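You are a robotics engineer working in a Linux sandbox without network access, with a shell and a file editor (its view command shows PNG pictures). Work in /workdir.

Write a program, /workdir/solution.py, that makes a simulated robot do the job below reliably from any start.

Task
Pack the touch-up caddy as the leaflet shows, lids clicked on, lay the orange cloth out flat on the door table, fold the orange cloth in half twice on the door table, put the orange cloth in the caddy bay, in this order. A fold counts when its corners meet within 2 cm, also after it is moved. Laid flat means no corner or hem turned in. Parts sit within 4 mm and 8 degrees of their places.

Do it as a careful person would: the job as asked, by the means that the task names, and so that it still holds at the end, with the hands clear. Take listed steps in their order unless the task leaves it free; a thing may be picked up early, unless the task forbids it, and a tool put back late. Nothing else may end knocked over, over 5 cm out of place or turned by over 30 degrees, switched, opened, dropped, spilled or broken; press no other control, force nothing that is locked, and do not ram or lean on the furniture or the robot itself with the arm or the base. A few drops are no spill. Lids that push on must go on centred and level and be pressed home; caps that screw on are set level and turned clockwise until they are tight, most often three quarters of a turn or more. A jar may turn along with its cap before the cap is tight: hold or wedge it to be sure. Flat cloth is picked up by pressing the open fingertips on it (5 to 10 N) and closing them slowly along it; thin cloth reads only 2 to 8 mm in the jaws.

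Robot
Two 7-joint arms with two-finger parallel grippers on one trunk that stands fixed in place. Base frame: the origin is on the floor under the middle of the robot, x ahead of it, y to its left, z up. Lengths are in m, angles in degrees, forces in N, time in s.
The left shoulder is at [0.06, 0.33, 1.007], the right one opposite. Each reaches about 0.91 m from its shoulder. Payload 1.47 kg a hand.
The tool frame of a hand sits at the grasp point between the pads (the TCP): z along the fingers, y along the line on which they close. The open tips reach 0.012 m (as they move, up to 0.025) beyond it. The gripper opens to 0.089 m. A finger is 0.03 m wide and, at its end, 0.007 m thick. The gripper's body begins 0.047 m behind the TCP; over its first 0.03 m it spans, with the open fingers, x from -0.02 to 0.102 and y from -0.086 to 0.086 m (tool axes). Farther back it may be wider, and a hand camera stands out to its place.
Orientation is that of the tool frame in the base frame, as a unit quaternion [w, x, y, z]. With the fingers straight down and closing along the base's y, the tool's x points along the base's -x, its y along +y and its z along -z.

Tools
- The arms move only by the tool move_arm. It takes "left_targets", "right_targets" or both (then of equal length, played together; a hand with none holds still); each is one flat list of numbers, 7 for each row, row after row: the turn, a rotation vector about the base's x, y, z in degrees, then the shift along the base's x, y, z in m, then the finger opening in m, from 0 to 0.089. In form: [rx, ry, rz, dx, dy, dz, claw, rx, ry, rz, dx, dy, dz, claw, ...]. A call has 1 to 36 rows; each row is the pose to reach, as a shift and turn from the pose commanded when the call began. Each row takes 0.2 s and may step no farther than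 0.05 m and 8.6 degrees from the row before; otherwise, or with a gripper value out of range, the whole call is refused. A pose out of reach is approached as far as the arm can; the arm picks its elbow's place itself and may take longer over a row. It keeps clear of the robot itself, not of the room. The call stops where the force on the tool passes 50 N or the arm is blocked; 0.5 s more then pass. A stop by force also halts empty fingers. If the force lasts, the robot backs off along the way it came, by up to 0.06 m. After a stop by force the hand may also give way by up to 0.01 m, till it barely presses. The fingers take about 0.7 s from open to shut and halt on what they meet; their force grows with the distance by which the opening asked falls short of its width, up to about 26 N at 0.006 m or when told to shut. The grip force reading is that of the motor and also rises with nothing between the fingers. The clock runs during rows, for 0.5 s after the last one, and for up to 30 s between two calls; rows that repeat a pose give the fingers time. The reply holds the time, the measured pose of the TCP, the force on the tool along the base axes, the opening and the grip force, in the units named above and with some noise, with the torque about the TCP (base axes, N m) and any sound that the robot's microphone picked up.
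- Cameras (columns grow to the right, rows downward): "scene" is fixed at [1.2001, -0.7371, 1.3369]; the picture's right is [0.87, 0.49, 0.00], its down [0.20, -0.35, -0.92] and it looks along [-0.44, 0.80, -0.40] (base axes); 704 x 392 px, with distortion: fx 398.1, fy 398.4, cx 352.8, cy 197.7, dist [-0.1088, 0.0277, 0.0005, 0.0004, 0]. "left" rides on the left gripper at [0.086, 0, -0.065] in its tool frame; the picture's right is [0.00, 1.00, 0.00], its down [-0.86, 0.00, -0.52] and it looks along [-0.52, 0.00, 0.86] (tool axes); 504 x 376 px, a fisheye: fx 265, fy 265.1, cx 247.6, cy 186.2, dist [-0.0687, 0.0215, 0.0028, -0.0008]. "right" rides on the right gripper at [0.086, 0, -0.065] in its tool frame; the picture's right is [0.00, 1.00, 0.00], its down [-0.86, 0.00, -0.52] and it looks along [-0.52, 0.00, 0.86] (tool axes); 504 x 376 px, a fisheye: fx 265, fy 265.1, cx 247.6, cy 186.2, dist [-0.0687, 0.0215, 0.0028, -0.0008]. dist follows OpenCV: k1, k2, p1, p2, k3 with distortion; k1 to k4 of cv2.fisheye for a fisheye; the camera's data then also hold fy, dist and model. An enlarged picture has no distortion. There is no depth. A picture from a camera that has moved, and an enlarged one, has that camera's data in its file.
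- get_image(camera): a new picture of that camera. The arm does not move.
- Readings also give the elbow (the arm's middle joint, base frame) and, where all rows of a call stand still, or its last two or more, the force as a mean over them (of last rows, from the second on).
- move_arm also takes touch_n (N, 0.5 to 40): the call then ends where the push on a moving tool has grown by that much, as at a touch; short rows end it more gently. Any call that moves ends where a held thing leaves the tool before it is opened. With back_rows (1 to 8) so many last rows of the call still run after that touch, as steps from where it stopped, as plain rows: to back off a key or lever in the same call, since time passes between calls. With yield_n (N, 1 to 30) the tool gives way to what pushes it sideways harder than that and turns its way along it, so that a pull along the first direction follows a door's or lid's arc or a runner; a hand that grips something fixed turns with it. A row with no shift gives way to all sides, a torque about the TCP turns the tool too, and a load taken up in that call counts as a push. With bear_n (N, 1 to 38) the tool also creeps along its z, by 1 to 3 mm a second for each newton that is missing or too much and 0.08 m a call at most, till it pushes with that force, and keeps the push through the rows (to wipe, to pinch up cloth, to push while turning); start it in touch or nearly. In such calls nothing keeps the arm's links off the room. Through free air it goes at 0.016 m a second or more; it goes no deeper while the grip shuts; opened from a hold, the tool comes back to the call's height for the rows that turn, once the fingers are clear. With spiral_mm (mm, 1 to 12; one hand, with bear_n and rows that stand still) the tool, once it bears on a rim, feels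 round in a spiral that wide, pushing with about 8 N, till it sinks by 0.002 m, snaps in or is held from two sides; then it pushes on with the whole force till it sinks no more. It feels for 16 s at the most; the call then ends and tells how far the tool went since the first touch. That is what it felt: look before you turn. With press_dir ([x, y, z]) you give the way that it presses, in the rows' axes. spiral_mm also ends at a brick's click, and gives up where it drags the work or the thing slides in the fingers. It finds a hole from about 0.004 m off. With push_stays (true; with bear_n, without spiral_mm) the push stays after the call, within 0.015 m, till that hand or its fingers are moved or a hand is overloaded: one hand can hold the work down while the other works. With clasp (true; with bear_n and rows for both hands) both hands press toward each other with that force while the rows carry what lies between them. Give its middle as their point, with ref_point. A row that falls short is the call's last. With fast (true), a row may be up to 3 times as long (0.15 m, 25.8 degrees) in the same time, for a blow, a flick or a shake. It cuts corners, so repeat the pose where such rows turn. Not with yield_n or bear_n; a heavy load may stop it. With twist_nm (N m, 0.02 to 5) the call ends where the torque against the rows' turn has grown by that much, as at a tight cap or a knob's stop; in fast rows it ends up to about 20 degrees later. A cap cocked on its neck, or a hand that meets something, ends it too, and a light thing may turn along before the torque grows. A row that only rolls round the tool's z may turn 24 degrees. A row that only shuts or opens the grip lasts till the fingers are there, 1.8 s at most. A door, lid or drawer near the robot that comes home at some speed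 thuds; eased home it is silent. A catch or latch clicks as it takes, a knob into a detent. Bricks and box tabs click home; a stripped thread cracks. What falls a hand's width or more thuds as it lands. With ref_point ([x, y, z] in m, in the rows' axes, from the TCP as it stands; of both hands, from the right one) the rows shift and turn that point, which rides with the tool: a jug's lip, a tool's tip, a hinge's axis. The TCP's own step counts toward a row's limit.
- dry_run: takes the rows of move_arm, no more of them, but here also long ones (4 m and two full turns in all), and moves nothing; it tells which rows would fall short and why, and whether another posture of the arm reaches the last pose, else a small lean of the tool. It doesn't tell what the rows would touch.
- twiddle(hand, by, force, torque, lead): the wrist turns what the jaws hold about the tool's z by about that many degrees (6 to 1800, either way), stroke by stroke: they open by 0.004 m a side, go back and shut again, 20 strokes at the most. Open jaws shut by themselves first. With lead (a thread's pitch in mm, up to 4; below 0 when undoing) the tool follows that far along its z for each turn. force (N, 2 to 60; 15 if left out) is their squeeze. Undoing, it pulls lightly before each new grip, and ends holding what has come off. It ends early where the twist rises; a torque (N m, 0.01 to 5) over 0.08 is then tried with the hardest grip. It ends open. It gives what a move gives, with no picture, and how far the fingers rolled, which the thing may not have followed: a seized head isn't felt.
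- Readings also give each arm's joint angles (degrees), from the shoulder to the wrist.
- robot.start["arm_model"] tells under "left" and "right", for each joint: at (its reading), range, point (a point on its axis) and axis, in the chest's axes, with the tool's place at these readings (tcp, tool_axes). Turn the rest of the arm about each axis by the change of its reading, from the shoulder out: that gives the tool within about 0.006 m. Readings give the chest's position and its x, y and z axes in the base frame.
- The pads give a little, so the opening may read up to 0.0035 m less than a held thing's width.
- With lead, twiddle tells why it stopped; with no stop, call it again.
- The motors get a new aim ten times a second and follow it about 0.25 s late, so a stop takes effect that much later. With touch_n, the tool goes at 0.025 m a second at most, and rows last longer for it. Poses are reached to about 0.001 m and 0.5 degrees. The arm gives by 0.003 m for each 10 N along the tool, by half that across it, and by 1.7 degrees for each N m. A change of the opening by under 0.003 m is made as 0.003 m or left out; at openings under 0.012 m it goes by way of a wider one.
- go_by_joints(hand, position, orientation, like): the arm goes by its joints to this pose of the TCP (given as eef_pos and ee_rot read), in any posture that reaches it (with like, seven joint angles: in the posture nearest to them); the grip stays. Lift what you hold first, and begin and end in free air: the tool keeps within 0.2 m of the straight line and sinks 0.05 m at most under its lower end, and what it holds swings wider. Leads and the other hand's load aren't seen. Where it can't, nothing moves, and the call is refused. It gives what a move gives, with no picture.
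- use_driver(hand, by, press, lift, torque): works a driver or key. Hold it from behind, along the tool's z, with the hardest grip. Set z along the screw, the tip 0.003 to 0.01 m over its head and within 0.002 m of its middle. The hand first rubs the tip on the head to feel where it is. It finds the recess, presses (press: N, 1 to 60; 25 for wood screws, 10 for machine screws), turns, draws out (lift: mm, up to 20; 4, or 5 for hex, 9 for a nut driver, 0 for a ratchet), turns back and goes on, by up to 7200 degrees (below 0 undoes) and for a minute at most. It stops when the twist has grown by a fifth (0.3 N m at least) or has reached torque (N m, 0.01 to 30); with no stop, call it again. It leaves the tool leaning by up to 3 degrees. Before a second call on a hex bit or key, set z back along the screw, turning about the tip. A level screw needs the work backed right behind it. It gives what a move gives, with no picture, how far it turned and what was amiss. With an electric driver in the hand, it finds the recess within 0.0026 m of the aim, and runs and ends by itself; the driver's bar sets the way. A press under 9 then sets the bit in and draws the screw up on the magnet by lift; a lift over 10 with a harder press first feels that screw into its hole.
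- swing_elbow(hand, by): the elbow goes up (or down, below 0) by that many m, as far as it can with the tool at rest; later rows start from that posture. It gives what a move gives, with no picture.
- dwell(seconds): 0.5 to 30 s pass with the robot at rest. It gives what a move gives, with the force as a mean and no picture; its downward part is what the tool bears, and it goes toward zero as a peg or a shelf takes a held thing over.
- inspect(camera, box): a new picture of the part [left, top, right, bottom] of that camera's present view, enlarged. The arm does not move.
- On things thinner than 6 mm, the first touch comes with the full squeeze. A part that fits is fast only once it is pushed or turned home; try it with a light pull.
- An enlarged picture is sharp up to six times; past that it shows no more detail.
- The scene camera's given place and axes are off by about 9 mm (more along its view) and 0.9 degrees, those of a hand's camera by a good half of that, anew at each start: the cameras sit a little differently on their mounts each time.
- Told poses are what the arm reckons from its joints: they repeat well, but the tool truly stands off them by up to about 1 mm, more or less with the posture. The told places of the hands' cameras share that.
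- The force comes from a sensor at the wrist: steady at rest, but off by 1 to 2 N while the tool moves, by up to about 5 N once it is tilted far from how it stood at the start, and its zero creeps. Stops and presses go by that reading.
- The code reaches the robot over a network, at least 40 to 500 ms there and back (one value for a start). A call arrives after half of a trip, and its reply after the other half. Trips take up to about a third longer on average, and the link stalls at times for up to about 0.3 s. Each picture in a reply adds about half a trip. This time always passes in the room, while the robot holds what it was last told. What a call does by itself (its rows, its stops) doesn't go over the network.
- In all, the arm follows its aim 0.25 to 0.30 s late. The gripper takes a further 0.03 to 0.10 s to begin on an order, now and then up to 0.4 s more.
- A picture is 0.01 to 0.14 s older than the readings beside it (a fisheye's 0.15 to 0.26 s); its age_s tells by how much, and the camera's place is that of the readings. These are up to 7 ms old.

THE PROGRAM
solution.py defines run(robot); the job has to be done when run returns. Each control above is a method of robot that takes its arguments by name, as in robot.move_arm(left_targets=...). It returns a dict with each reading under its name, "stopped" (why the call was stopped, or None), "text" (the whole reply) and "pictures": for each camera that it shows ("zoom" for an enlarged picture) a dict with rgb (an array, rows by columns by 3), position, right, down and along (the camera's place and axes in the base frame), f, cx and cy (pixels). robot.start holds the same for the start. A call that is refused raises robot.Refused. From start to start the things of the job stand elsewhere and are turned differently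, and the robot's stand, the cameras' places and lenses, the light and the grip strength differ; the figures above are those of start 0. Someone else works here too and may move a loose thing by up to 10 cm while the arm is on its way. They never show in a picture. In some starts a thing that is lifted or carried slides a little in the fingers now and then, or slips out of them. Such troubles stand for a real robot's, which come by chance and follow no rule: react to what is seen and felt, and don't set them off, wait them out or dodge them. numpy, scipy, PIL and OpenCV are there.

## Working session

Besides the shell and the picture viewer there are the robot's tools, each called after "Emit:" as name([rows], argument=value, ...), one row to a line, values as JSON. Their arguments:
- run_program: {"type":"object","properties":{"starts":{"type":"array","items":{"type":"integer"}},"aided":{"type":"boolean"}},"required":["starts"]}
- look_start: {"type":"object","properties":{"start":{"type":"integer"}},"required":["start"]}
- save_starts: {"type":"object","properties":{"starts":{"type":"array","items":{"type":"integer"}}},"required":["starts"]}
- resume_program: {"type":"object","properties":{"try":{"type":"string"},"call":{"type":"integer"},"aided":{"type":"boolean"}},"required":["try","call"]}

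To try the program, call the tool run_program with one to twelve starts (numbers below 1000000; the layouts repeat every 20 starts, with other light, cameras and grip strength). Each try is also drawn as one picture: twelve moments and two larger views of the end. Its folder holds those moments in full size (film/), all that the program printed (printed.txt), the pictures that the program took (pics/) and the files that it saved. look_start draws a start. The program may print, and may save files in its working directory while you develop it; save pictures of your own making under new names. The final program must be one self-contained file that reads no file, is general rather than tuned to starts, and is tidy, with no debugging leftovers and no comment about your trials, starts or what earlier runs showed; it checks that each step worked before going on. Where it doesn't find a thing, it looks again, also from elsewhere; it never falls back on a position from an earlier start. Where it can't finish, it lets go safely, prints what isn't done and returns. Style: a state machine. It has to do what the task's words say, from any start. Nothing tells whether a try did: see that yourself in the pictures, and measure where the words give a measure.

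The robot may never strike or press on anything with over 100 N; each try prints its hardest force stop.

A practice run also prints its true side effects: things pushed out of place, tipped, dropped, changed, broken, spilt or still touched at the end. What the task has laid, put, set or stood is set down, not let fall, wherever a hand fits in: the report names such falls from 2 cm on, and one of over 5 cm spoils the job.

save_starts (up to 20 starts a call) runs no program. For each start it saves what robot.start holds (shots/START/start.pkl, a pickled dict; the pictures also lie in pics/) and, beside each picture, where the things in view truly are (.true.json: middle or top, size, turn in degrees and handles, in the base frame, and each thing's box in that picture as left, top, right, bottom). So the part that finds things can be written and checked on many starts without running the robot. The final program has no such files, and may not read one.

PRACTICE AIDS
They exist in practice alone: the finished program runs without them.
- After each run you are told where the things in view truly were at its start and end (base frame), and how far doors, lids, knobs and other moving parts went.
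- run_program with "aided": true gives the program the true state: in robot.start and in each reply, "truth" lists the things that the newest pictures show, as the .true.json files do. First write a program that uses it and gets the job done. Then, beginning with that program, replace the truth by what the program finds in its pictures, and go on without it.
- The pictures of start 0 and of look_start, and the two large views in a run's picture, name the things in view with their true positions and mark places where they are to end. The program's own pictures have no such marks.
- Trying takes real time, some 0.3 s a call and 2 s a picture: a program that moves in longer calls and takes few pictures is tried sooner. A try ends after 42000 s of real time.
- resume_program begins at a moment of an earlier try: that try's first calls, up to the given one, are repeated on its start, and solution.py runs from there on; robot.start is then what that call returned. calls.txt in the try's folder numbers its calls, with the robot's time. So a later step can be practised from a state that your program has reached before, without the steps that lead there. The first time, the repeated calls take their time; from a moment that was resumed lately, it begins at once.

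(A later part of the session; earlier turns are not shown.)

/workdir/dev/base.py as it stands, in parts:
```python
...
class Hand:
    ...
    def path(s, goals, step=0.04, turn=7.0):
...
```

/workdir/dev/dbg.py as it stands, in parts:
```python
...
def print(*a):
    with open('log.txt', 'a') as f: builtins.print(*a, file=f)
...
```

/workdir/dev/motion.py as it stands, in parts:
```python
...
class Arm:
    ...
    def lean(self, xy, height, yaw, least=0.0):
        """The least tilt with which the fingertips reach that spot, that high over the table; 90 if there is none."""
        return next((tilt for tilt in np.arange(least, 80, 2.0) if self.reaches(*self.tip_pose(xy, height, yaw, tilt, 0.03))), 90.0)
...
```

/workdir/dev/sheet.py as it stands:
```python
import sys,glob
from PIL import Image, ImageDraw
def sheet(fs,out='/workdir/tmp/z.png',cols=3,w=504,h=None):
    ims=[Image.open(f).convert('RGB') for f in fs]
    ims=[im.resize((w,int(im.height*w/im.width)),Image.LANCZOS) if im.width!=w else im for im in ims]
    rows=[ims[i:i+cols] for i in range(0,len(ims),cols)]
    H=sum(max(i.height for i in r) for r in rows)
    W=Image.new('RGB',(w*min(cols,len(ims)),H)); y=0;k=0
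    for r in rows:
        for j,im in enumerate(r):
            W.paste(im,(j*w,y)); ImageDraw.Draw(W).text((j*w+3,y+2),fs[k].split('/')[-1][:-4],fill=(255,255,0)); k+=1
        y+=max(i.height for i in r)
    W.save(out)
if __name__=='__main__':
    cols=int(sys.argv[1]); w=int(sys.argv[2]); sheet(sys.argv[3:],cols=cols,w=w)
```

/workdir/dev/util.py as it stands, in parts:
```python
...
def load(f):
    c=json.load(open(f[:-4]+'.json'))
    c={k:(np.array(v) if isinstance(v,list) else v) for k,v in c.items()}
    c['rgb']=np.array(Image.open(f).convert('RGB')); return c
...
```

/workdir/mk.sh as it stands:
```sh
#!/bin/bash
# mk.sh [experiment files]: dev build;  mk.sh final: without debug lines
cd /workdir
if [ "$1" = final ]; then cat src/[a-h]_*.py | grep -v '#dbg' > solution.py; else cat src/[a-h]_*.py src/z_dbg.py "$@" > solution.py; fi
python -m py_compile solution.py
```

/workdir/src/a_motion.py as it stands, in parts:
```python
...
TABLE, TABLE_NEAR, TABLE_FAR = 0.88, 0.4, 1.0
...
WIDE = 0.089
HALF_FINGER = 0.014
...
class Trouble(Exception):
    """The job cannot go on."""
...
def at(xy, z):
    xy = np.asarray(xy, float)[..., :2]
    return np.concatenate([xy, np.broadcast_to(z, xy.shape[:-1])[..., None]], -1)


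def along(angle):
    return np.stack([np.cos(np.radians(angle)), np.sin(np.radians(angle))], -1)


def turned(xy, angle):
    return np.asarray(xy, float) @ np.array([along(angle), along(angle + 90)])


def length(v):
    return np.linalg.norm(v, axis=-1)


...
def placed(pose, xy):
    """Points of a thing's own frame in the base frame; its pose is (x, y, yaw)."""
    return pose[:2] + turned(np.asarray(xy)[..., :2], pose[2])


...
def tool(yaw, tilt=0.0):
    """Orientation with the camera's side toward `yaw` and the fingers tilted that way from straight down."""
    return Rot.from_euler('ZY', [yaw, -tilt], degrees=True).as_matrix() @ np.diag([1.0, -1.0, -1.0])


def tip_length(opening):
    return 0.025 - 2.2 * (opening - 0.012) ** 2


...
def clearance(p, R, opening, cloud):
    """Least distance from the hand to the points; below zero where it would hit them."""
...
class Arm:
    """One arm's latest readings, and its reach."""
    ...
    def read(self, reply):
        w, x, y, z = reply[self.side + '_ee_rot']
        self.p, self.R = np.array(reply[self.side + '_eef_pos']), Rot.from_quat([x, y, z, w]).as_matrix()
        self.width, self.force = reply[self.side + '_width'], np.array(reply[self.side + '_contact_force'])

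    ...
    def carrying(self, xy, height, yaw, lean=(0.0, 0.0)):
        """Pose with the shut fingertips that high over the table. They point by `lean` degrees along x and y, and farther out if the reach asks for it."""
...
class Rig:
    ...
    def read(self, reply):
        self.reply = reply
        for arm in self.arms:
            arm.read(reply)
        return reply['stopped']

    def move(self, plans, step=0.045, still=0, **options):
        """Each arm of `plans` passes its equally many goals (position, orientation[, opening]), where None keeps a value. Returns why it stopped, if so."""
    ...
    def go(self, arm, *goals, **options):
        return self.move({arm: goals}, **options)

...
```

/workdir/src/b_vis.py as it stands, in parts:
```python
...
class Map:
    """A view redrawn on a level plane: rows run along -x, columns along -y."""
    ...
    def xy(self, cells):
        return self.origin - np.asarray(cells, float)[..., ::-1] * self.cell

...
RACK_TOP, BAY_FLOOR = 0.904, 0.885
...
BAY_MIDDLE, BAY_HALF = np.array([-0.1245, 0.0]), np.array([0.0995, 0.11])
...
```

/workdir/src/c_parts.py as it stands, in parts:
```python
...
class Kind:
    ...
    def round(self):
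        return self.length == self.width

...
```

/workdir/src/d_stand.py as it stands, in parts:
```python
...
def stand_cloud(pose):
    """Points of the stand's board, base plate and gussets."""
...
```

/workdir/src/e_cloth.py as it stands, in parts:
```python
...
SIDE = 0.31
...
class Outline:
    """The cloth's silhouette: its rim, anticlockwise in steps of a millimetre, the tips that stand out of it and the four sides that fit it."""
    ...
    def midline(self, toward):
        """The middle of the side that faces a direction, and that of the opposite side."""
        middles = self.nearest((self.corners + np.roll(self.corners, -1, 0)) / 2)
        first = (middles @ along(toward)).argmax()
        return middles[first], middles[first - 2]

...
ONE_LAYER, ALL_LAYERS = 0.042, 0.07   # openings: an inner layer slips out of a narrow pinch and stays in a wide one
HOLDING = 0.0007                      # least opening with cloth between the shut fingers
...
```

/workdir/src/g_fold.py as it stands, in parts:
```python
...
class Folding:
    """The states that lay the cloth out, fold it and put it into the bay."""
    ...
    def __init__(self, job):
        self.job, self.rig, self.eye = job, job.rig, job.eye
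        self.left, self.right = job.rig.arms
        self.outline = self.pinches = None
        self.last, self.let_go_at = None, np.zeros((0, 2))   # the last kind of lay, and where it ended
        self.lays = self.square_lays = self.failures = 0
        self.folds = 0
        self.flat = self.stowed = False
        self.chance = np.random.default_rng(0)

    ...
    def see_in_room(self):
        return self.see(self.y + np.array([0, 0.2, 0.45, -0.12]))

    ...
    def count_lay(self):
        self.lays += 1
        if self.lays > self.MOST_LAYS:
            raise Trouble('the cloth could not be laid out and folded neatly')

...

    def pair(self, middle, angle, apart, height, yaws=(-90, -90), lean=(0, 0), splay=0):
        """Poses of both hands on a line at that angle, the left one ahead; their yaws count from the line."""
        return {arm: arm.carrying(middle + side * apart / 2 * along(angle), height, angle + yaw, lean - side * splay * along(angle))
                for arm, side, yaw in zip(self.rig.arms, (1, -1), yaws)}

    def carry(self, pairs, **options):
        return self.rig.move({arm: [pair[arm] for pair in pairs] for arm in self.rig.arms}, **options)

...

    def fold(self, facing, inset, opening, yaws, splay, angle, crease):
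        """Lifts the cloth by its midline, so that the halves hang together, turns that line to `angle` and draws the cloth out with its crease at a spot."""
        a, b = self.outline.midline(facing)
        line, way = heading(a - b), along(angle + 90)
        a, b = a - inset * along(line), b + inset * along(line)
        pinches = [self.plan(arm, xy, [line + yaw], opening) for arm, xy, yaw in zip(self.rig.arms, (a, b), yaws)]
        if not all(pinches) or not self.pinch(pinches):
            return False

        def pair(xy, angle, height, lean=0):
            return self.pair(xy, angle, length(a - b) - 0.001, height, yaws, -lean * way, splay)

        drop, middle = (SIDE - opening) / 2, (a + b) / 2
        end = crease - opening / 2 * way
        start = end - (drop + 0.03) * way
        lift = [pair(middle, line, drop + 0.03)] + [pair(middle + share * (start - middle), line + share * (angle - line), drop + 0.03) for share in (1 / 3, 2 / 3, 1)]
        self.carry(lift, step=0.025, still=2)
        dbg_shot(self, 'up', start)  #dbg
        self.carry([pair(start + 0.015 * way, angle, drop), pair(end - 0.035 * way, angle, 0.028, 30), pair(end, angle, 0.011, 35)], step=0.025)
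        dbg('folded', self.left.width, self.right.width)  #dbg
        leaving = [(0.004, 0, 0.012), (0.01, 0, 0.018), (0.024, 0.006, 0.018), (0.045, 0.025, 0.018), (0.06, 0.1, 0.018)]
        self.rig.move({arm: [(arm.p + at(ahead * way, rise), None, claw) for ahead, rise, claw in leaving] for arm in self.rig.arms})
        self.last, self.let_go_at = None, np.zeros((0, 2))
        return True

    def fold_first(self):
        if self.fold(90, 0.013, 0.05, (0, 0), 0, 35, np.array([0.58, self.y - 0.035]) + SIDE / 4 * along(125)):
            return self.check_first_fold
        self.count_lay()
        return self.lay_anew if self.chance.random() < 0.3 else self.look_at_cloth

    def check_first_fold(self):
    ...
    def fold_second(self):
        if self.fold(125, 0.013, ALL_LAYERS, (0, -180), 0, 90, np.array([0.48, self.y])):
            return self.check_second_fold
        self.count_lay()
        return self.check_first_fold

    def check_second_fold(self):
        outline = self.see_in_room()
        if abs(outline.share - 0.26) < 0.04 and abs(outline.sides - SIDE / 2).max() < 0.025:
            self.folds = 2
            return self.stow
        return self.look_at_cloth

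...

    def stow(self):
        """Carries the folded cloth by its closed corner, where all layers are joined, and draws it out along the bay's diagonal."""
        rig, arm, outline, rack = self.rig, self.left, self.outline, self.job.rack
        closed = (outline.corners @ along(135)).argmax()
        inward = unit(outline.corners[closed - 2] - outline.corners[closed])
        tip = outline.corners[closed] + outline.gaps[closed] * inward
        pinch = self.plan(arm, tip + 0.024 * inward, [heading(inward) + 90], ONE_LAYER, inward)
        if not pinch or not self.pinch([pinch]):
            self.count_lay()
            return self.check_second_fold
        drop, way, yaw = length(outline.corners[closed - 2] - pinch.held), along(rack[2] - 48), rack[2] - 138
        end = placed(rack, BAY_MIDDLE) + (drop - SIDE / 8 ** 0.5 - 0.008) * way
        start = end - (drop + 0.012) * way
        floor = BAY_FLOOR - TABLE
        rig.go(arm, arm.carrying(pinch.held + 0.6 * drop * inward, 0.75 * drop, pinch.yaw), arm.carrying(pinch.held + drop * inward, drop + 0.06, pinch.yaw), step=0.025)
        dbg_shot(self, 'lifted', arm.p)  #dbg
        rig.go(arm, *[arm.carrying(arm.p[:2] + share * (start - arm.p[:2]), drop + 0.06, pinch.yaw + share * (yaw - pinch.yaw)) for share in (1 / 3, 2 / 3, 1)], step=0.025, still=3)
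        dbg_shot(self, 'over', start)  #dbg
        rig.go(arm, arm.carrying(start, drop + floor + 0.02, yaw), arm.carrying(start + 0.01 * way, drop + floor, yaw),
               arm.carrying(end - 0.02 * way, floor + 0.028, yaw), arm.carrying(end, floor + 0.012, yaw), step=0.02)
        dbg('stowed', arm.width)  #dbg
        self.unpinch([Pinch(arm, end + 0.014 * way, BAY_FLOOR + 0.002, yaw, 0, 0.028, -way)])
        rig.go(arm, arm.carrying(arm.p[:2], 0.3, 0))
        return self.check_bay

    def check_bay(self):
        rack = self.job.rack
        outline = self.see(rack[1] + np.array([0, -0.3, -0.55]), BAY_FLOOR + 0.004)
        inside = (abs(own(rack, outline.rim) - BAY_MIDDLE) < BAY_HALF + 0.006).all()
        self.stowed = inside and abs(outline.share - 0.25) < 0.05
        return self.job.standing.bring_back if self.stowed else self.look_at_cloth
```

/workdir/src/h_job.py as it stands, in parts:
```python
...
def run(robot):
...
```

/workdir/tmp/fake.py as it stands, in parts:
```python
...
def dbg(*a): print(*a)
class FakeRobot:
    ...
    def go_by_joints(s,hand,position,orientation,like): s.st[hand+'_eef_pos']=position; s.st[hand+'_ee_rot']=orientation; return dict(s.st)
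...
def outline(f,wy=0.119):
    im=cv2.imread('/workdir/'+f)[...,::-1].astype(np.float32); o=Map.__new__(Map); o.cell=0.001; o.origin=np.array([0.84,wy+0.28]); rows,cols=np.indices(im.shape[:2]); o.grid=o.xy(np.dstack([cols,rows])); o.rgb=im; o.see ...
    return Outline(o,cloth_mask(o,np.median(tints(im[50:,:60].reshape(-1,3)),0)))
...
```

View /workdir/tmp/z.png

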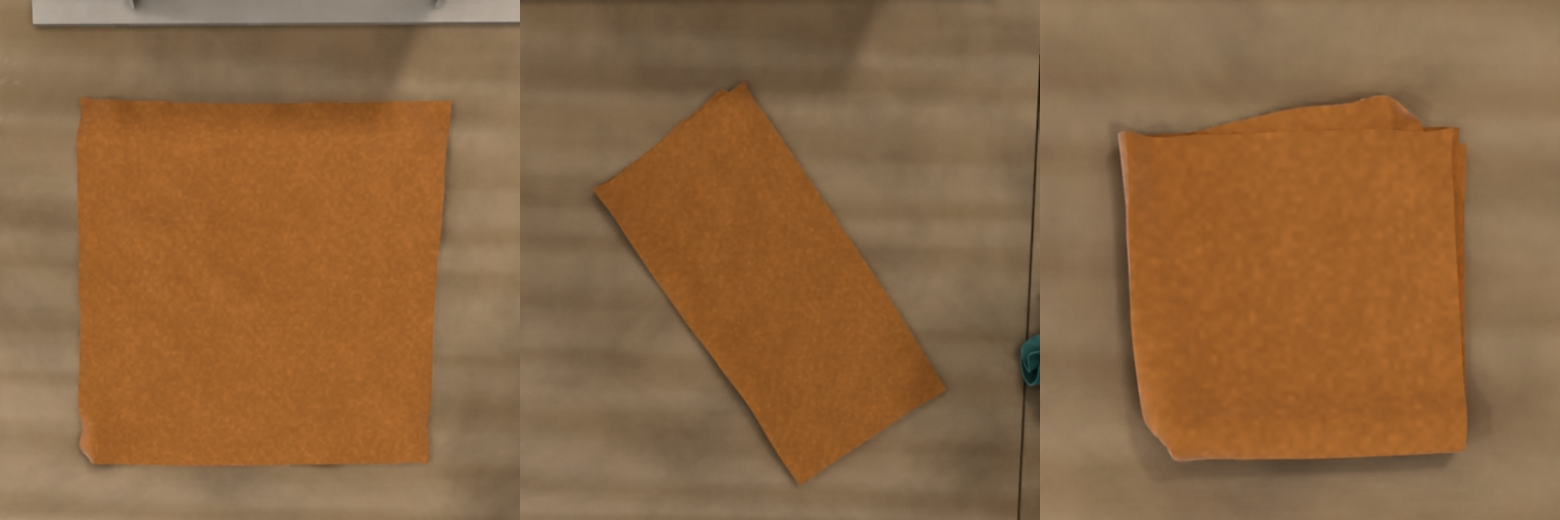

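```bash
cd /workdir; python - <<'E'
s=open('src/g_fold.py').read()
a=s.index("        def pair(xy, angle, height, lean=0):"); b=s.index("    def fold_first(self):")
s=s[:a]+'''        def pair(xy, angle, height, lean=0):
            return self.pair(xy, angle, length(a - b) - 0.001, height, yaws, -lean * along(angle + 90))

        drop, middle = (SIDE - opening) / 2, (a + b) / 2
        end = crease - opening / 2 * way
        start = end - (drop + 0.07) * way
        lift = [pair(middle + share * (start - middle), line + share * (angle - line), drop + 0.03, share * 25) for share in (0, 1 / 3, 2 / 3, 1)]
        self.carry(lift, step=0.025, still=2)
        dbg_shot(self, 'up', start)  #dbg
        lay = [(drop + 0.065, drop + 0.008, 25), (drop + 0.005, drop - 0.02, 25), (0.04, 0.028, 30), (0, 0.011, 35)]
        self.carry([pair(end - back * way, angle, height, lean) for back, height, lean in lay], step=0.025)
        dbg('folded', self.left.width, self.right.width)  #dbg
        self.leave_crease(self.rig.arms, way)
        self.last, self.let_go_at = None, np.zeros((0, 2))
        return True

    def leave_crease(self, arms, way):
        """Opens the fingers a little and draws them off the crease, which they tip over."""
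        leaving = [(0.004, 0, 0.012), (0.01, 0, 0.018), (0.024, 0.006, 0.018), (0.045, 0.025, 0.018), (0.06, 0.1, 0.018)]
        self.rig.move({arm: [(arm.p + at(ahead * way, rise), None, claw) for ahead, rise, claw in leaving] for arm in arms})

'''+s[b:]
s=s.replace("def fold(self, facing, inset, opening, yaws, splay, angle, crease):","def fold(self, facing, opening, yaws, angle, crease):")
s=s.replace("a, b = a - inset * along(line), b + inset * along(line)","a, b = a - HALF_FINGER * along(line), b + HALF_FINGER * along(line)")
s=s.replace("self.fold(90, 0.013, 0.05, (0, 0), 0, 35,","self.fold(90, 0.05, (0, 0), 35,")
s=s.replace("self.fold(125, 0.013, ALL_LAYERS, (0, -180), 0, 90, np.array([0.48, self.y]))","self.fold(125, ALL_LAYERS, (0, -180), 90, np.array([TABLE_NEAR + 0.008, self.y - 0.03]))")
s=s.replace("yaws=(-90, -90), lean=(0, 0), splay=0):","yaws=(-90, -90), lean=(0, 0)):").replace("lean - side * splay * along(angle))","lean)")
a=s.index("    def stow(self):"); b=s.index("    def check_bay(self):")
s=s[:a]+'''    def take_folded(self):
        """One finger slides the folded cloth until its crease stands over the table's edge; the other one closes on it from below."""
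        rig, arm, overhang, opening = self.rig, self.left, 0.026, 0.06
        crease, far = self.outline.midline(180)
        first, edge = crease + (overhang, 0), np.array([TABLE_NEAR + 0.004, crease[1]])

        def pose(xy, height, lean, claw):
            R = Rot.from_euler('y', -lean, degrees=True).as_matrix() @ tool(90)
            return at(xy, TABLE + height) - tip_length(claw) * R[:, 2] - claw / 2 * R[:, 1], R, claw

        if rig.go(arm, pose(first, 0.12, 0, opening), pose(first, 0.035, 0, opening)):
            raise Trouble('the folded cloth is out of reach')
        slide = [pose(first, height, 0, opening) for height in (0.015, 0.004, 0)] + [pose(xy, 0, 0, opening) for xy in np.linspace(first, edge, 7)]
        scoop = [pose(edge, 0.001, lean, opening) for lean in range(0, 43, 7)] + [pose(edge, 0.001, 42, claw) for claw in np.linspace(opening, 0.014, 6)]
        stopped = rig.go(arm, *slide, *scoop, pose(edge, 0.005, 42, 0.008), *[pose(edge, 0.006, 42, 0)] * 3, pose(edge, 0.02, 42, 0))
        dbg('scoop', stopped, arm.width, arm.force)  #dbg
        dbg_shot(self, 'scooped', first, 0.12, 0.9)  #dbg
        if stopped or arm.width < 2 * HOLDING:
            rig.go(arm, pose(edge + (0.04, 0), 0.012, 30, arm.claw), pose(edge + (0.04, 0), 0.012, 30, 0.02))
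            self.leave_crease([arm], along(180))
            self.count_lay()
            return self.check_second_fold
        self.drop = length(far - crease) - overhang
        return self.stow

    def stow(self):
        """Hangs the folded cloth from the hand and draws it over the bay's side wall, so that its loose corners trail."""
        rig, arm, rack, drop = self.rig, self.left, self.job.rack, self.drop
        way, floor = along(rack[2] + 90), BAY_FLOOR - TABLE
        end = placed(rack, BAY_MIDDLE) + (drop - SIDE / 4 + 0.008) * way
        start, lifted = end - (drop + 0.11) * way, arm.p[:2] + (drop + 0.02, 0)
        rig.go(arm, arm.carrying(arm.p[:2] + (0.6 * drop, 0), 0.8 * drop, 90, (20, 0)), arm.carrying(lifted, drop + 0.03, 90), step=0.025)
        dbg_shot(self, 'lifted', arm.p)  #dbg
        rig.go(arm, *[arm.carrying(lifted + share * (start - lifted), drop + 0.03, 90 + share * (rack[2] - 90)) for share in (1 / 3, 2 / 3, 1)], step=0.025, still=2)
        dbg_shot(self, 'over', start)  #dbg
        lay = [(drop + 0.1, drop + 0.01, 0), (drop + 0.02, drop - 0.015, 10), (0.04, floor + 0.035, 25), (0, floor + 0.013, 30)]
        rig.go(arm, *[arm.carrying(end - back * way, height, rack[2], -lean * way) for back, height, lean in lay], step=0.02)
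        dbg('stowed', arm.width)  #dbg
        dbg_shot(self, 'laid', end, 0.14, 0.9)  #dbg
        rig.go(arm, *[(arm.p + at(ahead * way, rise), None, claw) for ahead, rise, claw in ((0.002, 0, 0.012), (0.008, 0.001, 0.016), (0.02, 0.012, 0.016), (0.035, 0.035, 0.016), (0.04, 0.12, 0.016))])
        return self.check_bay

'''+s[b:]
s=s.replace("            self.folds = 2\n            return self.stow","            self.folds = 2\n            return self.take_folded")
s=s.replace("self.outline = self.pinches = None","self.outline = self.pinches = self.drop = None")
open('src/g_fold.py','w').write(s)
E
cat > dev/x4.py <<'E'
def dbg_first(job, state):
    job.wood = np.array([0.18678, 0.25541, 4.6655]); job.eye.mount = np.array([0.0020925, -0.0046335, 0.0060855, -0.0023327, -0.0030777, 0.0024285])
    job.rack = np.array([0.655, 0.68, 0]); job.standing.home = np.array([0.508, 0.084, 2]); job.standing.pose = np.array([0.921, 0.1, 0])
    job.folding.see_in_room()
    return job.folding.fold_first
def dbg_hook(job, state):
    global BAY_FLOOR
    if state.__name__ == 'stow': BAY_FLOOR = TABLE; job.rack = np.array([0.665, 0.40, 0])
    if state.__name__ in ('look_at_cloth', 'bring_back'): raise SystemExit
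E
./mk.sh dev/x4.py
cat > tmp/t4.py <<'E'
exec(open('/workdir/tmp/fake.py').read())
sys.path.insert(0,'/workdir/dev'); import kin
def mk(c,ang,a,b):
    o=Map.__new__(Map); o.cell=0.001; o.origin=np.array(c)+0.25; rows,cols=np.indices((500,500)); o.grid=o.xy(np.dstack([cols,rows])); q=abs(turned(o.grid-c,-ang)); m=((q[...,0]<a/2)&(q[...,1]<b/2)).astype(np.uint8); return Outline(o,m)
Y=0.119
seq=iter([mk((.605,Y),0,.315,.315),mk((.58,Y-.035),35,.315,.158),mk((.495,Y-.03),0,.16,.16),mk((.54,.4),0,.16,.16)])
def see(s,*a):
    s.outline=next(seq); o=s.outline; print('see',o.share,o.sides,o.gaps); s.rig.move({s.left:[(*s.eye.pose([0.52, Y, 1.36], 0, 26), WIDE)],s.right:[(*s.right_rest,WIDE)]}); return o
Folding.see=see
def dbg_shot(*a): pass
st=pickle.load(open('/workdir/shots/4/start.pkl','rb')); K={s:kin.Arm(st,s) for s in('left','right')}; Q={'left':np.radians([-30,0,0,80,15,60,-35]),'right':np.radians([10,-30,0,100,0,70,10])}
cloud=stand_cloud(np.array([0.921,0.1,0])); tbl=at(np.mgrid[0.4:0.8:0.004,-.1:.6:0.01].reshape(2,-1).T,TABLE); tbl=np.vstack([tbl]+[tbl[:70]-[0,0,d] for d in np.arange(0,.04,.004)])
def dbg_move(rig,tracks,first,options):
    for a,t in tracks.items():
        part=t[first:first+36]; worst=0; qs=[]
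        for p,R,c in part[::2]+part[-1:]:
            q,e=K[a.side].ik(p,R,Q[a.side]); Q[a.side]=q; worst=max(worst,e); qs.append(np.degrees(q))
        print('  ',a.side,len(part),'stand %.3f'%min(clearance(p,R,c,cloud) for p,R,c in part),'table %.4f'%min(clearance(p,R,c,tbl) for p,R,c in part),'ik %.4f'%worst,np.round(qs[-1]),np.round(np.min(qs,0))[[3,6]],np.round(np.max(qs,0))[[3,6]])
rb=FakeRobot(); rb.go_by_joints('left',[.5,.1,1.27],[0,1,0,0],0); rb.go_by_joints('right',[.42,-.3,1.17],[0,1,0,0],0); rb.start.update(rb.st); print(np.degrees(K['left'].rng).T); run(rb)
E
python tmp/t4.py
```

```text
[[-175. -116. -175.   -3. -175.  -95. -175.]
 [ 175.  118.  175.  181.  175.  178.  175.]]
see 1.0325182101977106 [0.314 0.314 0.314 0.314] [0.001 0.001 0.001 0.001]
   left 4 stand 0.253 table 0.3019 ik 0.0000 [ 18. -14.  13.  90. -10.  81.  31.] [49. 30.] [90. 31.]
   right 4 stand 0.295 table 0.2292 ik 0.0000 [  9. -44.   1. 131.  -4.  63.  11.] [110.   7.] [131.  11.]
> fold_first 1.5
   left 14 stand 0.134 table 0.0300 ik 0.0000 [  5.  17.   2. 102.  -1.  62.  98.] [93. 37.] [102.  98.]
   right 14 stand 0.134 table 0.0300 ik 0.0000 [ 25.  32.   5.  78.  -3.  69. -59.] [ 74. -59.] [130.   6.]
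   left 17 stand 0.134 table -0.0035 ik 0.0000 [  5.  17.   2. 101.  -1.  62.  98.] [101.  98.] [104.  98.]
   right 17 stand 0.134 table -0.0035 ik 0.0000 [ 25.  32.   5.  78.  -3.  70. -59.] [ 78. -59.] [ 82. -59.]
pinch None [([0.605, 0.262], 90, np.float64(0.0), 0.002), ([0.605, -0.024], 90, np.float64(0.0), 0.002)]
   left 20 stand 0.001 table 0.0517 ik 0.0000 [ 8. 42. 18. 54.  3. 56. 52.] [54. 52.] [99. 98.]
   right 20 stand 0.134 table 0.0517 ik 0.0000 [ 34.   8.   1.  94. -26.  79.   6.] [ 59. -59.] [95.  6.]
   left 12 stand 0.000 table 0.0049 ik 0.0000 [-22.  20.  29. 113.  34.  31.  12.] [56. 12.] [113.  52.]
   right 12 stand 0.166 table 0.0051 ik 0.0000 [ 53.  26.   8.  95. -35.  79.  39.] [95.  8.] [101.  39.]
folded 0.002 0.002
   left 6 stand 0.067 table 0.0010 ik 0.0000 [-29.   5.  27. 113.  37.  48.  11.] [113.   8.] [116.  11.]
   right 6 stand 0.202 table 0.0012 ik 0.0000 [ 59.  28.   9.  76. -33.  97.  35.] [76. 35.] [95. 40.]
> check_first_fold 18.8
see 0.5179916753381894 [0.314 0.157 0.314 0.157] [0.001 0.001 0.001 0.001]
   left 10 stand 0.109 table 0.0872 ik 0.0000 [-25. -21.  43.  91.   6.  80.  19.] [91. 13.] [114.  19.]
   right 10 stand 0.252 table 0.0856 ik 0.0000 [ 42. -47. -18. 130. -28.  69.  30.] [88. 30.] [130.  39.]
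> fold_second 21.5
   left 18 stand 0.132 table 0.0300 ik 0.0000 [-95. -32. 105. 107.  34.  67. 123.] [92. 27.] [107. 125.]
   right 18 stand 0.071 table 0.0300 ik 0.0000 [ 40.  43. -11.  62.   8.  75.  84.] [59. 35.] [129.  85.]
   left 21 stand 0.132 table -0.0035 ik 0.0000 [-95. -32. 104. 107.  34.  68. 123.] [107. 121.] [110. 123.]
   right 21 stand 0.060 table -0.0035 ik 0.0000 [ 39.  43. -11.  61.   8.  77.  84.] [61. 84.] [66. 84.]
pinch None [([0.543, 0.137], 125, np.float64(0.0), 0.002), ([0.617, 0.031], -55, np.float64(0.0), 0.002)]
   left 13 stand 0.143 table 0.0540 ik 0.0000 [-86. -21.  97. 106.  19.  48.  96.] [91. 96.] [106. 128.]
   right 13 stand 0.077 table 0.0527 ik 0.0000 [ 54.  23. -22.  83.  -7.  55. 128.] [52. 85.] [ 83. 128.]
   left 11 stand 0.158 table 0.0050 ik 0.0000 [-26. -39.  67. 159.  49.  16.  90.] [110.  89.] [159.  96.]
   right 11 stand 0.158 table 0.0050 ik 0.0001 [130.   9. -81. 134. -41.  28. 175.] [ 87. 129.] [134. 175.]
folded 0.002 0.002
   left 6 stand 0.278 table 0.0013 ik 0.0000 [-12. -65.  47. 157.  38.  47.  96.] [157.  91.] [162.  96.]
   right 6 stand 0.278 table 0.0013 ik 0.0000 [ 175.   28. -121.  134.   -6.   40.  149.] [134. 149.] [137. 175.]
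> check_second_fold 38.8
see 0.26638917793964617 [0.159 0.159 0.159 0.159] [0.001 0.001 0.001 0.001]
   left 12 stand 0.247 table 0.1125 ik 0.0000 [-14. -18.  36.  91.   0.  80.  23.] [91. 23.] [153.  89.]
   right 12 stand 0.258 table 0.1089 ik 0.0000 [ 175.   44. -170.  131.    5.   63.    2.] [131.   2.] [141. 131.]
> take_folded 41.9
   left 14 stand 0.198 table 0.0350 ik 0.0000 [-30. -13.  61. 129.  13.  58. 114.] [93. 31.] [129. 114.]
   left 28 stand 0.294 table -0.0019 ik 0.0000 [-14. -44.  70. 161.  29.  12. 122.] [131. 112.] [165. 127.]
scoop None 0.002 [0. 0. 0.]
> stow 51.7
   left 10 stand 0.217 table 0.0240 ik 0.0000 [-19.  19.  56.  85. -15.  84. 127.] [ 85. 110.] [156. 127.]
   left 14 stand 0.141 table 0.1630 ik 0.0000 [-51.   6.  67.  97.  -6.  80.  17.] [87. 17.] [ 97. 118.]
   left 18 stand 0.179 table 0.0080 ik 0.0000 [-70.  27.  49. 103.   8.  70. -26.] [ 99. -26.] [110.  16.]
stowed 0.002
   left 6 stand 0.179 table 0.0056 ik 0.0000 [-70.  26.  49.  84.   8.  91. -23.] [ 84. -26.] [103. -23.]
> check_bay 64.10000000000001
see 0.26638917793964617 [0.159 0.159 0.159 0.159] [0.001 0.001 0.001 0.001]
   left 11 stand 0.229 table 0.1051 ik 0.0000 [-62. -42.  51.  88.  37.  90.  -1.] [ 88. -27.] [106.  -1.]
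   right 11 stand 0.295 table 0.2292 ik 0.0000 [ 175.   44. -170.  131.    5.   63.    2.] [131.   2.] [131.   2.]
> bring_back 67.00000000000001
```

```bash
cd /workdir; cat > tmp/t5.py <<'E'
exec(open('/workdir/tmp/fake.py').read())
L,Rr=Arm('left'),Arm('right')
for Y in (0.119,0.02):
  cloud=stand_cloud(np.array([0.925,Y-0.02,0]))
  for ang in (20,35,50):
    way=along(ang+90); cx=0.408+(0.315*along(ang)[0]+0.158*along(ang)[1])/2
    end=np.array([cx,Y-0.035])+(SIDE/4-0.025)*way; start=end-0.2*way
    out=[]
    for yaw in (0,-180):
      for lw,ls in ((0,0),(25,0),(25,15),(35,15),(25,25)):
        p,R=L.carrying(start+0.143*along(ang),0.16,ang+yaw,-lw*way+ls*along(ang)); out.append(round(clearance(p,R,0,cloud)*1e3))
    print(Y,ang,np.round(start+0.143*along(ang),3),np.round(start-0.143*along(ang),3),out)
E
python tmp/t5.py
```

```text
0.119 20 [ 0.768 -0.006] [ 0.499 -0.104] [29, 17, 24, 26, 38, 67, 58, 65, 69, 71]
0.119 35 [0.784 0.045] [ 0.55  -0.119] [15, 1, 16, 23, 34, 44, 40, 45, 51, 47]
0.119 50 [0.775 0.099] [ 0.591 -0.12 ] [10, 4, 25, 37, 44, 41, 34, 42, 52, 49]
0.02 20 [ 0.768 -0.105] [ 0.499 -0.203] [41, 29, 38, 33, 48, 76, 72, 75, 75, 77]
0.02 35 [ 0.784 -0.054] [ 0.55  -0.218] [26, 13, 28, 23, 41, 52, 47, 50, 51, 55]
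0.02 50 [ 0.775 -0.   ] [ 0.591 -0.219] [15, 6, 29, 37, 44, 41, 41, 44, 52, 49]
```

```bash
cd /workdir; python - <<'E'
s=open('src/g_fold.py').read()
s=s.replace("drop + 0.03, share * 25) for share","drop + 0.03) for share")
s=s.replace("lay = [(drop + 0.065, drop + 0.008, 25), (drop + 0.005, drop - 0.02, 25), (0.04, 0.028, 30), (0, 0.011, 35)]","lay = [(drop + 0.065, drop + 0.01, 0), (drop + 0.005, drop - 0.015, 10), (0.04, 0.028, 30), (0, 0.011, 35)]")
s=s.replace("self.fold(90, 0.05, (0, 0), 35, np.array([0.58, self.y - 0.035]) + SIDE / 4 * along(125))","self.fold(90, 0.05, (0, 0), 25, np.array([0.585, self.y + 0.03]) + SIDE / 4 * along(115))")
s=s.replace("self.fold(125, ALL_LAYERS","self.fold(115, ALL_LAYERS")
open('src/g_fold.py','w').write(s)
E
sed -i 's/mk((.58,Y-.035),35/mk((.585,Y+.03),25/' tmp/t4.py; ./mk.sh dev/x4.py; python tmp/t4.py | head -32
```

```text
[[-175. -116. -175.   -3. -175.  -95. -175.]
 [ 175.  118.  175.  181.  175.  178.  175.]]
see 1.0325182101977106 [0.314 0.314 0.314 0.314] [0.001 0.001 0.001 0.001]
   left 4 stand 0.253 table 0.3019 ik 0.0000 [ 18. -14.  13.  90. -10.  81.  31.] [49. 30.] [90. 31.]
   right 4 stand 0.295 table 0.2292 ik 0.0000 [  9. -44.   1. 131.  -4.  63.  11.] [110.   7.] [131.  11.]
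> fold_first 1.5
   left 14 stand 0.134 table 0.0300 ik 0.0000 [  5.  17.   2. 102.  -1.  62.  98.] [93. 37.] [102.  98.]
   right 14 stand 0.134 table 0.0300 ik 0.0000 [ 25.  32.   5.  78.  -3.  69. -59.] [ 74. -59.] [130.   6.]
   left 17 stand 0.134 table -0.0035 ik 0.0000 [  5.  17.   2. 101.  -1.  62.  98.] [101.  98.] [104.  98.]
   right 17 stand 0.134 table -0.0035 ik 0.0000 [ 25.  32.   5.  78.  -3.  70. -59.] [ 78. -59.] [ 82. -59.]
pinch None [([0.605, 0.262], 90, np.float64(0.0), 0.002), ([0.605, -0.024], 90, np.float64(0.0), 0.002)]
   left 20 stand 0.012 table 0.0517 ik 0.0000 [ 12.  40.  14.  55. -11.  60.  49.] [55. 49.] [99. 98.]
   right 20 stand 0.134 table 0.0517 ik 0.0000 [32. 12. -0. 86.  0. 82.  7.] [ 59. -59.] [86.  7.]
   left 12 stand 0.005 table 0.0051 ik 0.0000 [-27.  28.  28. 100.  28.  44.   3.] [54.  3.] [100.  49.]
   right 12 stand 0.189 table 0.0049 ik 0.0000 [ 64.  51.  -1.  54. -27.  98.  40.] [54.  7.] [89. 40.]
folded 0.002 0.002
   left 6 stand 0.058 table 0.0015 ik 0.0000 [-34.  18.  28.  96.  29.  60.   3.] [96.  1.] [102.   3.]
   right 6 stand 0.216 table 0.0011 ik 0.0256 [ 76.  62. -36.  23.   0. 113.  27.] [23. 27.] [52. 40.]
> check_first_fold 18.8
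see 0.5179292403746097 [0.314 0.157 0.314 0.157] [0.001 0.001 0.    0.001]
   left 12 stand 0.088 table 0.0851 ik 0.0000 [-27. -22.  44.  90.   8.  80.  18.] [90.  4.] [106.  18.]
   right 12 stand 0.257 table 0.0829 ik 0.0000 [ 72. -57. -30. 127. -47.  84.  46.] [28. 28.] [127.  52.]
> fold_second 21.900000000000002
> check_first_fold 21.900000000000002
see 0.26638917793964617 [0.159 0.159 0.159 0.159] [0.001 0.001 0.001 0.001]
   left 1 stand 0.294 table 0.3019 ik 0.0000 [-27. -22.  44.  90.   8.  80.  18.] [90. 18.] [90. 18.]
   right 1 stand 0.295 table 0.2292 ik 0.0000 [ 72. -57. -30. 127. -47.  84.  46.] [127.  46.] [127.  46.]
> look_at_cloth 22.8
```

```bash
cd /workdir; python - <<'E'
s=open('src/g_fold.py').read()
s=s.replace("self.fold(90, 0.05, (0, 0), 25, np.array([0.585, self.y + 0.03]) + SIDE / 4 * along(115))","self.fold(90, 0.05, (0, 0), 30, np.array([0.583, self.y - 0.015]) + SIDE / 4 * along(120))")
s=s.replace("self.fold(115, ALL_LAYERS","self.fold(120, ALL_LAYERS")
s=s.replace('''        """Poses of both hands on a line at that angle, the left one ahead; their yaws count from the line."""
        return {arm: arm.carrying(middle + side * apart / 2 * along(angle), height, angle + yaw, lean)
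                for arm, side, yaw in zip(self.rig.arms, (1, -1), yaws)}
''','''        """Poses of both hands on a line at that angle, the left one ahead. Their yaws count from the line; near the parked stand they lean away from it."""
        spots = middle + np.outer((1, -1), apart / 2 * along(angle))
        return {arm: arm.carrying(xy, height, angle + yaw, (max(lean[0], 250 * (xy[0] - 0.66)) if xy[0] > 0.66 else lean[0], lean[1]))
                for arm, xy, yaw in zip(self.rig.arms, spots, yaws)}
''')
s=s.replace("(max(lean[0], 250 * (xy[0] - 0.66)) if xy[0] > 0.66 else lean[0], lean[1])","(max(lean[0], 250 * (xy[0] - 0.66)), lean[1])")
s=s.replace("start = end - (drop + 0.07) * way","start = end - (drop + 0.065) * way").replace("lay = [(drop + 0.065, drop + 0.01, 0), (drop + 0.005, drop - 0.015, 10),","lay = [(drop + 0.06, drop + 0.01, 0), (drop + 0.005, drop - 0.015, 10),")
s=s.replace("self.rig.move({arm: [(arm.p + at(ahead * way, rise), None, claw) for ahead, rise, claw in leaving] for arm in arms})","self.rig.move({arm: [(arm.p + at(ahead * way, rise), None, claw) for ahead, rise, claw in leaving] for arm in arms})")
s=s.replace("(0.045, 0.025, 0.018), (0.06, 0.1, 0.018)]","(0.045, 0.025, 0.018), (0.04, 0.06, 0.018)]")
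open('src/g_fold.py','w').write(s)
E
sed -i 's/mk((.585,Y+.03),25/mk((.583,Y-.015),30/' tmp/t4.py; ./mk.sh dev/x4.py; python tmp/t4.py | sed -n 9,45p
```

```text
   left 17 stand 0.134 table -0.0035 ik 0.0000 [  5.  17.   2. 101.  -1.  62.  98.] [101.  98.] [104.  98.]
   right 17 stand 0.134 table -0.0035 ik 0.0000 [ 25.  32.   5.  78.  -3.  70. -59.] [ 78. -59.] [ 82. -59.]
pinch None [([0.605, 0.262], 90, np.float64(0.0), 0.002), ([0.605, -0.024], 90, np.float64(0.0), 0.002)]
   left 20 stand 0.019 table 0.0517 ik 0.0000 [ 20.  41.   9.  53. -21.  60.  62.] [53. 62.] [99. 98.]
   right 20 stand 0.134 table 0.0517 ik 0.0000 [28. 10. -1. 89.  0. 81. -3.] [ 59. -59.] [89. -3.]
   left 12 stand 0.010 table 0.0049 ik 0.0000 [-26.  25.  31. 107.  30.  36.   9.] [59.  9.] [107.  62.]
   right 12 stand 0.182 table 0.0051 ik 0.0000 [ 58.  34.   4.  82. -32.  85.  41.] [82. -3.] [96. 41.]
folded 0.002 0.002
   left 5 stand 0.058 table 0.0014 ik 0.0000 [-31.  16.  31. 107.  32.  46.   8.] [107.   6.] [109.   9.]
   right 5 stand 0.208 table 0.0010 ik 0.0000 [ 62.  37.   5.  67. -31.  97.  38.] [67. 38.] [82. 41.]
> check_first_fold 18.6
see 0.5178980228928199 [0.314 0.157 0.314 0.157] [0.001 0.001 0.001 0.001]
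   left 11 stand 0.102 table 0.0610 ik 0.0000 [-26. -22.  44.  91.   7.  80.  19.] [91.  9.] [112.  19.]
   right 11 stand 0.245 table 0.0569 ik 0.0000 [ 44. -47. -19. 130. -29.  70.  32.] [82. 32.] [130.  43.]
> fold_second 21.5
   left 18 stand 0.128 table 0.0300 ik 0.0000 [-98. -32. 105. 108.  33.  67. 116.] [92. 26.] [108. 118.]
   right 18 stand 0.074 table 0.0300 ik 0.0000 [ 41.  46. -12.  58.   9.  77.  90.] [57. 37.] [128.  90.]
   left 21 stand 0.128 table -0.0035 ik 0.0000 [-97. -31. 105. 107.  33.  68. 116.] [107. 114.] [110. 116.]
   right 21 stand 0.064 table -0.0035 ik 0.0000 [ 41.  46. -12.  57.   9.  78.  90.] [57. 90.] [62. 90.]
pinch None [([0.551, 0.16], 120, np.float64(0.0), 0.002), ([0.616, 0.048], -60, np.float64(0.0), 0.002)]
   left 13 stand 0.140 table 0.0540 ik 0.0000 [-125.  -38.  117.   68.   33.   92.   90.] [68. 90.] [105. 121.]
   right 13 stand 0.082 table 0.0522 ik 0.0000 [ 42.  37. -18.  55.  11.  82. 117.] [54. 90.] [ 57. 117.]
   left 11 stand 0.146 table 0.0050 ik 0.0000 [-31. -48.  73. 157.  63.  23.  80.] [74. 80.] [157.  90.]
   right 11 stand 0.146 table 0.0050 ik 0.0001 [130.   9. -81. 134. -41.  28. 175.] [ 57. 117.] [134. 175.]
folded 0.002 0.002
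   left 5 stand 0.278 table 0.0013 ik 0.0000 [-20. -64.  58. 158.  53.  42.  88.] [157.  81.] [160.  88.]
   right 5 stand 0.278 table 0.0013 ik 0.0000 [ 171.   20. -118.  136.  -19.   34.  159.] [134. 159.] [137. 175.]
> check_second_fold 38.6
see 0.26638917793964617 [0.159 0.159 0.159 0.159] [0.001 0.001 0.001 0.001]
   left 12 stand 0.222 table 0.0723 ik 0.0000 [-27. -22.  44.  91.   7.  80.  19.] [91. 19.] [155.  81.]
   right 12 stand 0.236 table 0.0684 ik 0.0000 [ 175.   44. -170.  131.    5.   63.    2.] [131.   2.] [143. 141.]
> take_folded 41.7
   left 14 stand 0.198 table 0.0350 ik 0.0000 [-49. -31.  75. 127.  33.  65.  98.] [93. 26.] [127.  99.]
   left 28 stand 0.294 table -0.0019 ik 0.0000 [-20. -57.  79. 158.  58.  22. 101.] [129.  97.] [160. 103.]
scoop None 0.002 [0. 0. 0.]
> stow 51.5
   left 10 stand 0.217 table 0.0240 ik 0.0000 [-95. -34.  98.  84.  34.  91.  95.] [84. 95.] [153.  98.]
```

Emit:
resume_program(try="runs/014_start4", call=83, aided=true)

```text
start 4: the program ran to its end; ended at 309 s after 31 calls; force stops 2, the hardest at 57 N; side effects: none; picture: runs/021_start4/film.png
truly, at the start (base frame, m): white touch-up jar middle [0.47, 0.748, 0.906], turned 90.0 degrees; white wax stick middle [0.59, 0.68, 0.892], turned 90.0 degrees; sage touch-up jar middle [0.47, 0.612, 0.906], turned 90.0 degrees; sage wax stick middle [0.613, 0.806, 0.887], turned -2.0 degrees; walnut touch-up jar middle [0.47, 0.68, 0.906], turned 90.0 degrees; walnut wax stick middle [0.59, 0.612, 0.892], turned 90.0 degrees; stain marker middle [0.5, 0.646, 0.921], turned 90.0 degrees; jar lid middle [0.53, 0.612, 0.891], turned 90.0 degrees; jar lid middle [0.53, 0.68, 0.891], turned 90.0 degrees; jar lid middle [0.53, 0.748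, 0.891], turned 90.0 degrees; orange cloth middle [0.735, 0.378, 0.9], its own corners [[0.754, 0.342, 0.881], [0.822, 0.417, 0.881], [0.772, 0.451, 0.926], [0.63, 0.272, 0.881]], 28% lying open; door table top [0.7, 0.5, 0.88], turned 90.0 degrees; caddy bay top [0.53, 0.68, 0.885], turned 90.0 degrees; leaflet middle [0.508, 0.084, 1.013], turned 92.0 degrees; teal t-shirt middle [0.556, -0.252, 0.918], its own corners (two of the hem, then the upper outer ends) [[0.637, -0.264, 0.882], [0.548, -0.279, 0.881], [0.537, -0.152, 0.881], [0.61, -0.327, 0.882]], the middle of its top edge [0.468, -0.192, 0.882], 16% lying open
truly, at the end (base frame, m): white touch-up jar middle [0.47, 0.748, 0.906], turned 90.0 degrees; white wax stick middle [0.59, 0.68, 0.892], turned 90.0 degrees; sage touch-up jar middle [0.47, 0.612, 0.906], turned 90.0 degrees; sage wax stick middle [0.613, 0.806, 0.887], turned -2.0 degrees; walnut touch-up jar middle [0.47, 0.68, 0.906], turned 90.0 degrees; walnut wax stick middle [0.59, 0.612, 0.892], turned 90.0 degrees; stain marker middle [0.5, 0.646, 0.921], turned 90.0 degrees; jar lid middle [0.53, 0.612, 0.891], turned 90.0 degrees; jar lid middle [0.53, 0.68, 0.891], turned 90.0 degrees; jar lid middle [0.53, 0.748, 0.891], turned 90.0 degrees; orange cloth middle [0.427, 0.087, 0.883], its own corners [[0.498, 0.011, 0.885], [0.503, 0.032, 0.896], [0.502, 0.012, 0.881], [0.496, 0.01, 0.881]], 27% lying open; door table top [0.7, 0.5, 0.88], turned 90.0 degrees; caddy bay top [0.53, 0.68, 0.885], turned 90.0 degrees; teal t-shirt middle [0.556, -0.252, 0.918], its own corners (two of the hem, then the upper outer ends) [[0.637, -0.264, 0.882], [0.548, -0.279, 0.881], [0.537, -0.152, 0.881], [0.61, -0.327, 0.882]], the middle of its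 top edge [0.468, -0.192, 0.882], 16% lying open
```

```bash
cd /workdir; cat runs/021_start4/log.txt; python dev/sheet.py 4 400 runs/021_start4/see*.png
```

```text
SEE 0  None t 225.2 share 1.013 sides [320. 314. 320. 314.] gaps [10.  1.  7. 11.] 0.98 d [309. 436. 313. 304. 436. 307.] z [2. 1. 1. 6.]
> fold_first 225.2
pinch None [([0.61, 0.266], 89, np.float64(0.0), 0.002), ([0.605, -0.018], 89, np.float64(0.0), 0.002)]
SHOT 1 up 0.002 0.002 [[0.786, 0.068, 0.907], [0.779, 0.063, 0.905], [0.533, -0.104, 0.899], [0.53, -0.11, 0.9]]
folded 0.002 0.002
> check_first_fold 252.6
SEE 2 check_first_fold None t 256.7 share 0.519 sides [324. 159. 324. 159.] gaps [5. 4. 8. 5.] 0.51 d [ 21. 310. 315. 300. 305.   7.] z [4. 4. 2. 7.]
> fold_second 256.7
pinch None [([0.557, 0.15], 120, np.float64(0.0), 0.0079), ([0.621, 0.039], -60, np.float64(0.0), 0.0032)]
SHOT 3 up 0.0036 0.0032 [[0.64, 0.005, 0.909], [0.646, 0.031, 0.905], [0.616, 0.011, 0.906], [0.617, 0.009, 0.908]]
folded 0.0036 0.0032
> check_second_fold 284.8
SEE 4 check_second_fold None t 288.2 share 0.273 sides [160. 172. 160. 172.] gaps [ 2. 17. 13.  4.] 0.27 d [24.  4.  7. 25. 28.  6.] z [ 5. 15.  1.  1.]
> take_folded 288.2
  !move 299.9 {'left': array([-12.,  -0., -32.])} ['stops so far: 1, the hardest at 54 N', 'stopped in row 28 (left hand): the force on the tool passed its limit at 54 N (the readings are from after the stop); the commanded pose is now the measured one']
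scoop stopped in row 28 (left hand): the force on the tool passed its limit at 54 N (the readings are from after the stop); the commanded pose is now the measured one 0.0517 [0.  0.4 0.1]
SHOT 5 scooped 0.0517 0.0887 [[0.533, 0.011, 0.885], [0.538, 0.033, 0.896], [0.536, 0.013, 0.881], [0.53, 0.011, 0.881]]
  !move 302.0 {'left': array([-43.,   0., -22.])} ['stops so far: 2, the hardest at 57 N', 'stopped in row 3 (left hand): the force on the tool passed its limit at 57 N (the readings are from after the stop); the commanded pose is now the measured one']
> check_second_fold 304.4
SEE 6 check_second_fold None t 308.0 share 0.174 sides [112. 158. 112. 158.] gaps [ 2.  1. 13. 12.] 0.27 d [24.  6.  5. 25. 28.  6.] z [ 5. 16.  1.  1.]
> look_at_cloth 308.0
```

View /workdir/tmp/z.png

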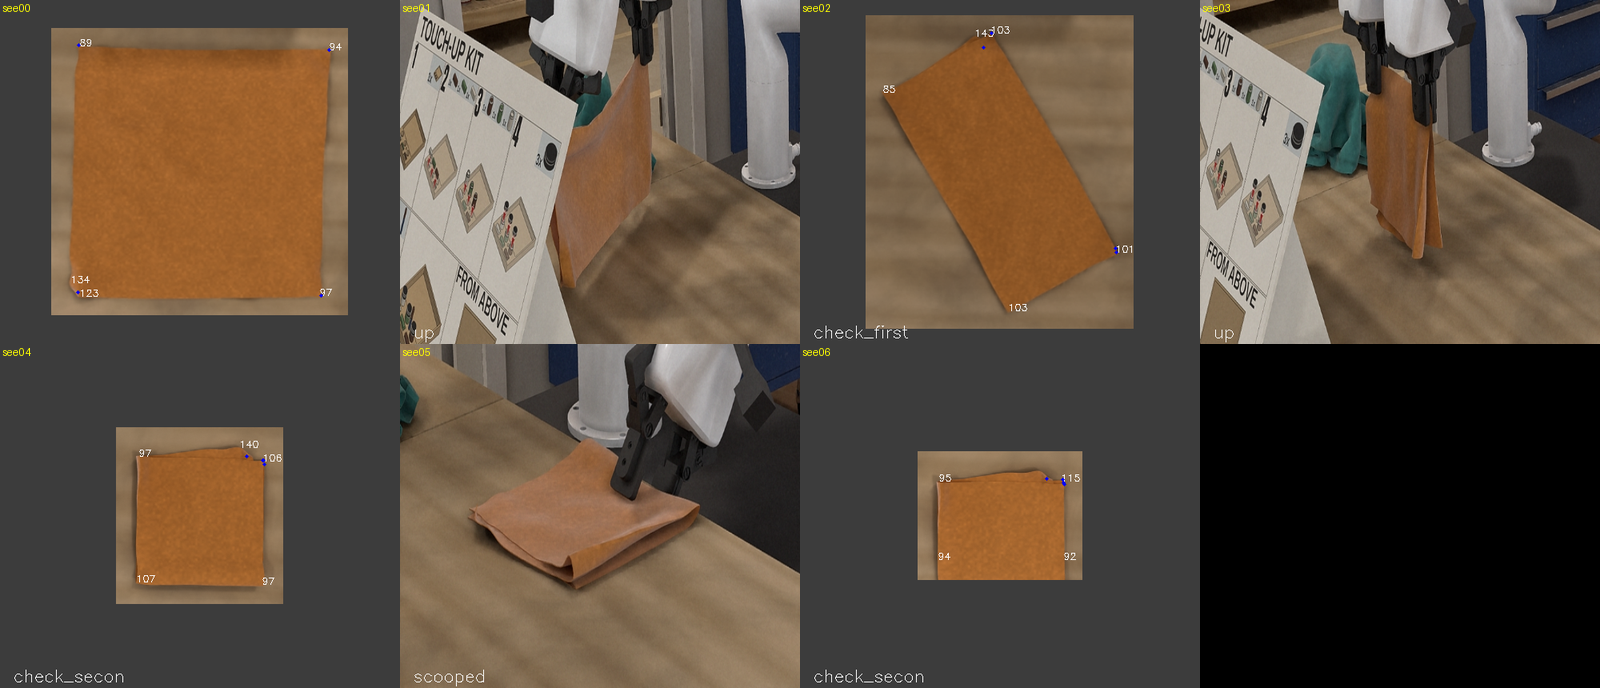

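```bash
cd /workdir; ls runs/021_start4/pics | tail -12; python - <<'E'
import json,glob
t=json.load(open(glob.glob('shots/4/pics/*scene.true.json')[0]))
for x in (t if isinstance(t,list) else t.get('things',t)):
    if 'table' in x['name'] or 'bay' in x['name']: print(x)
E
f=$(ls runs/021_start4/pics/*zoom.png | tail -3); python dev/sheet.py 3 520 $f
```

```text
132_zoom.json
132_zoom.png
136_zoom.json
136_zoom.png
137_zoom.json
137_zoom.png
141_zoom.json
141_zoom.png
145_zoom.json
145_zoom.png
146_zoom.json
146_zoom.png
{'name': 'door table', 'top': [0.7, 0.5, 0.88], 'size': [1.24, 0.6], 'yaw': 90.0}
{'name': 'caddy bay', 'top': [0.53, 0.68, 0.885], 'size': [0.22, 0.199], 'yaw': 90.0}
```

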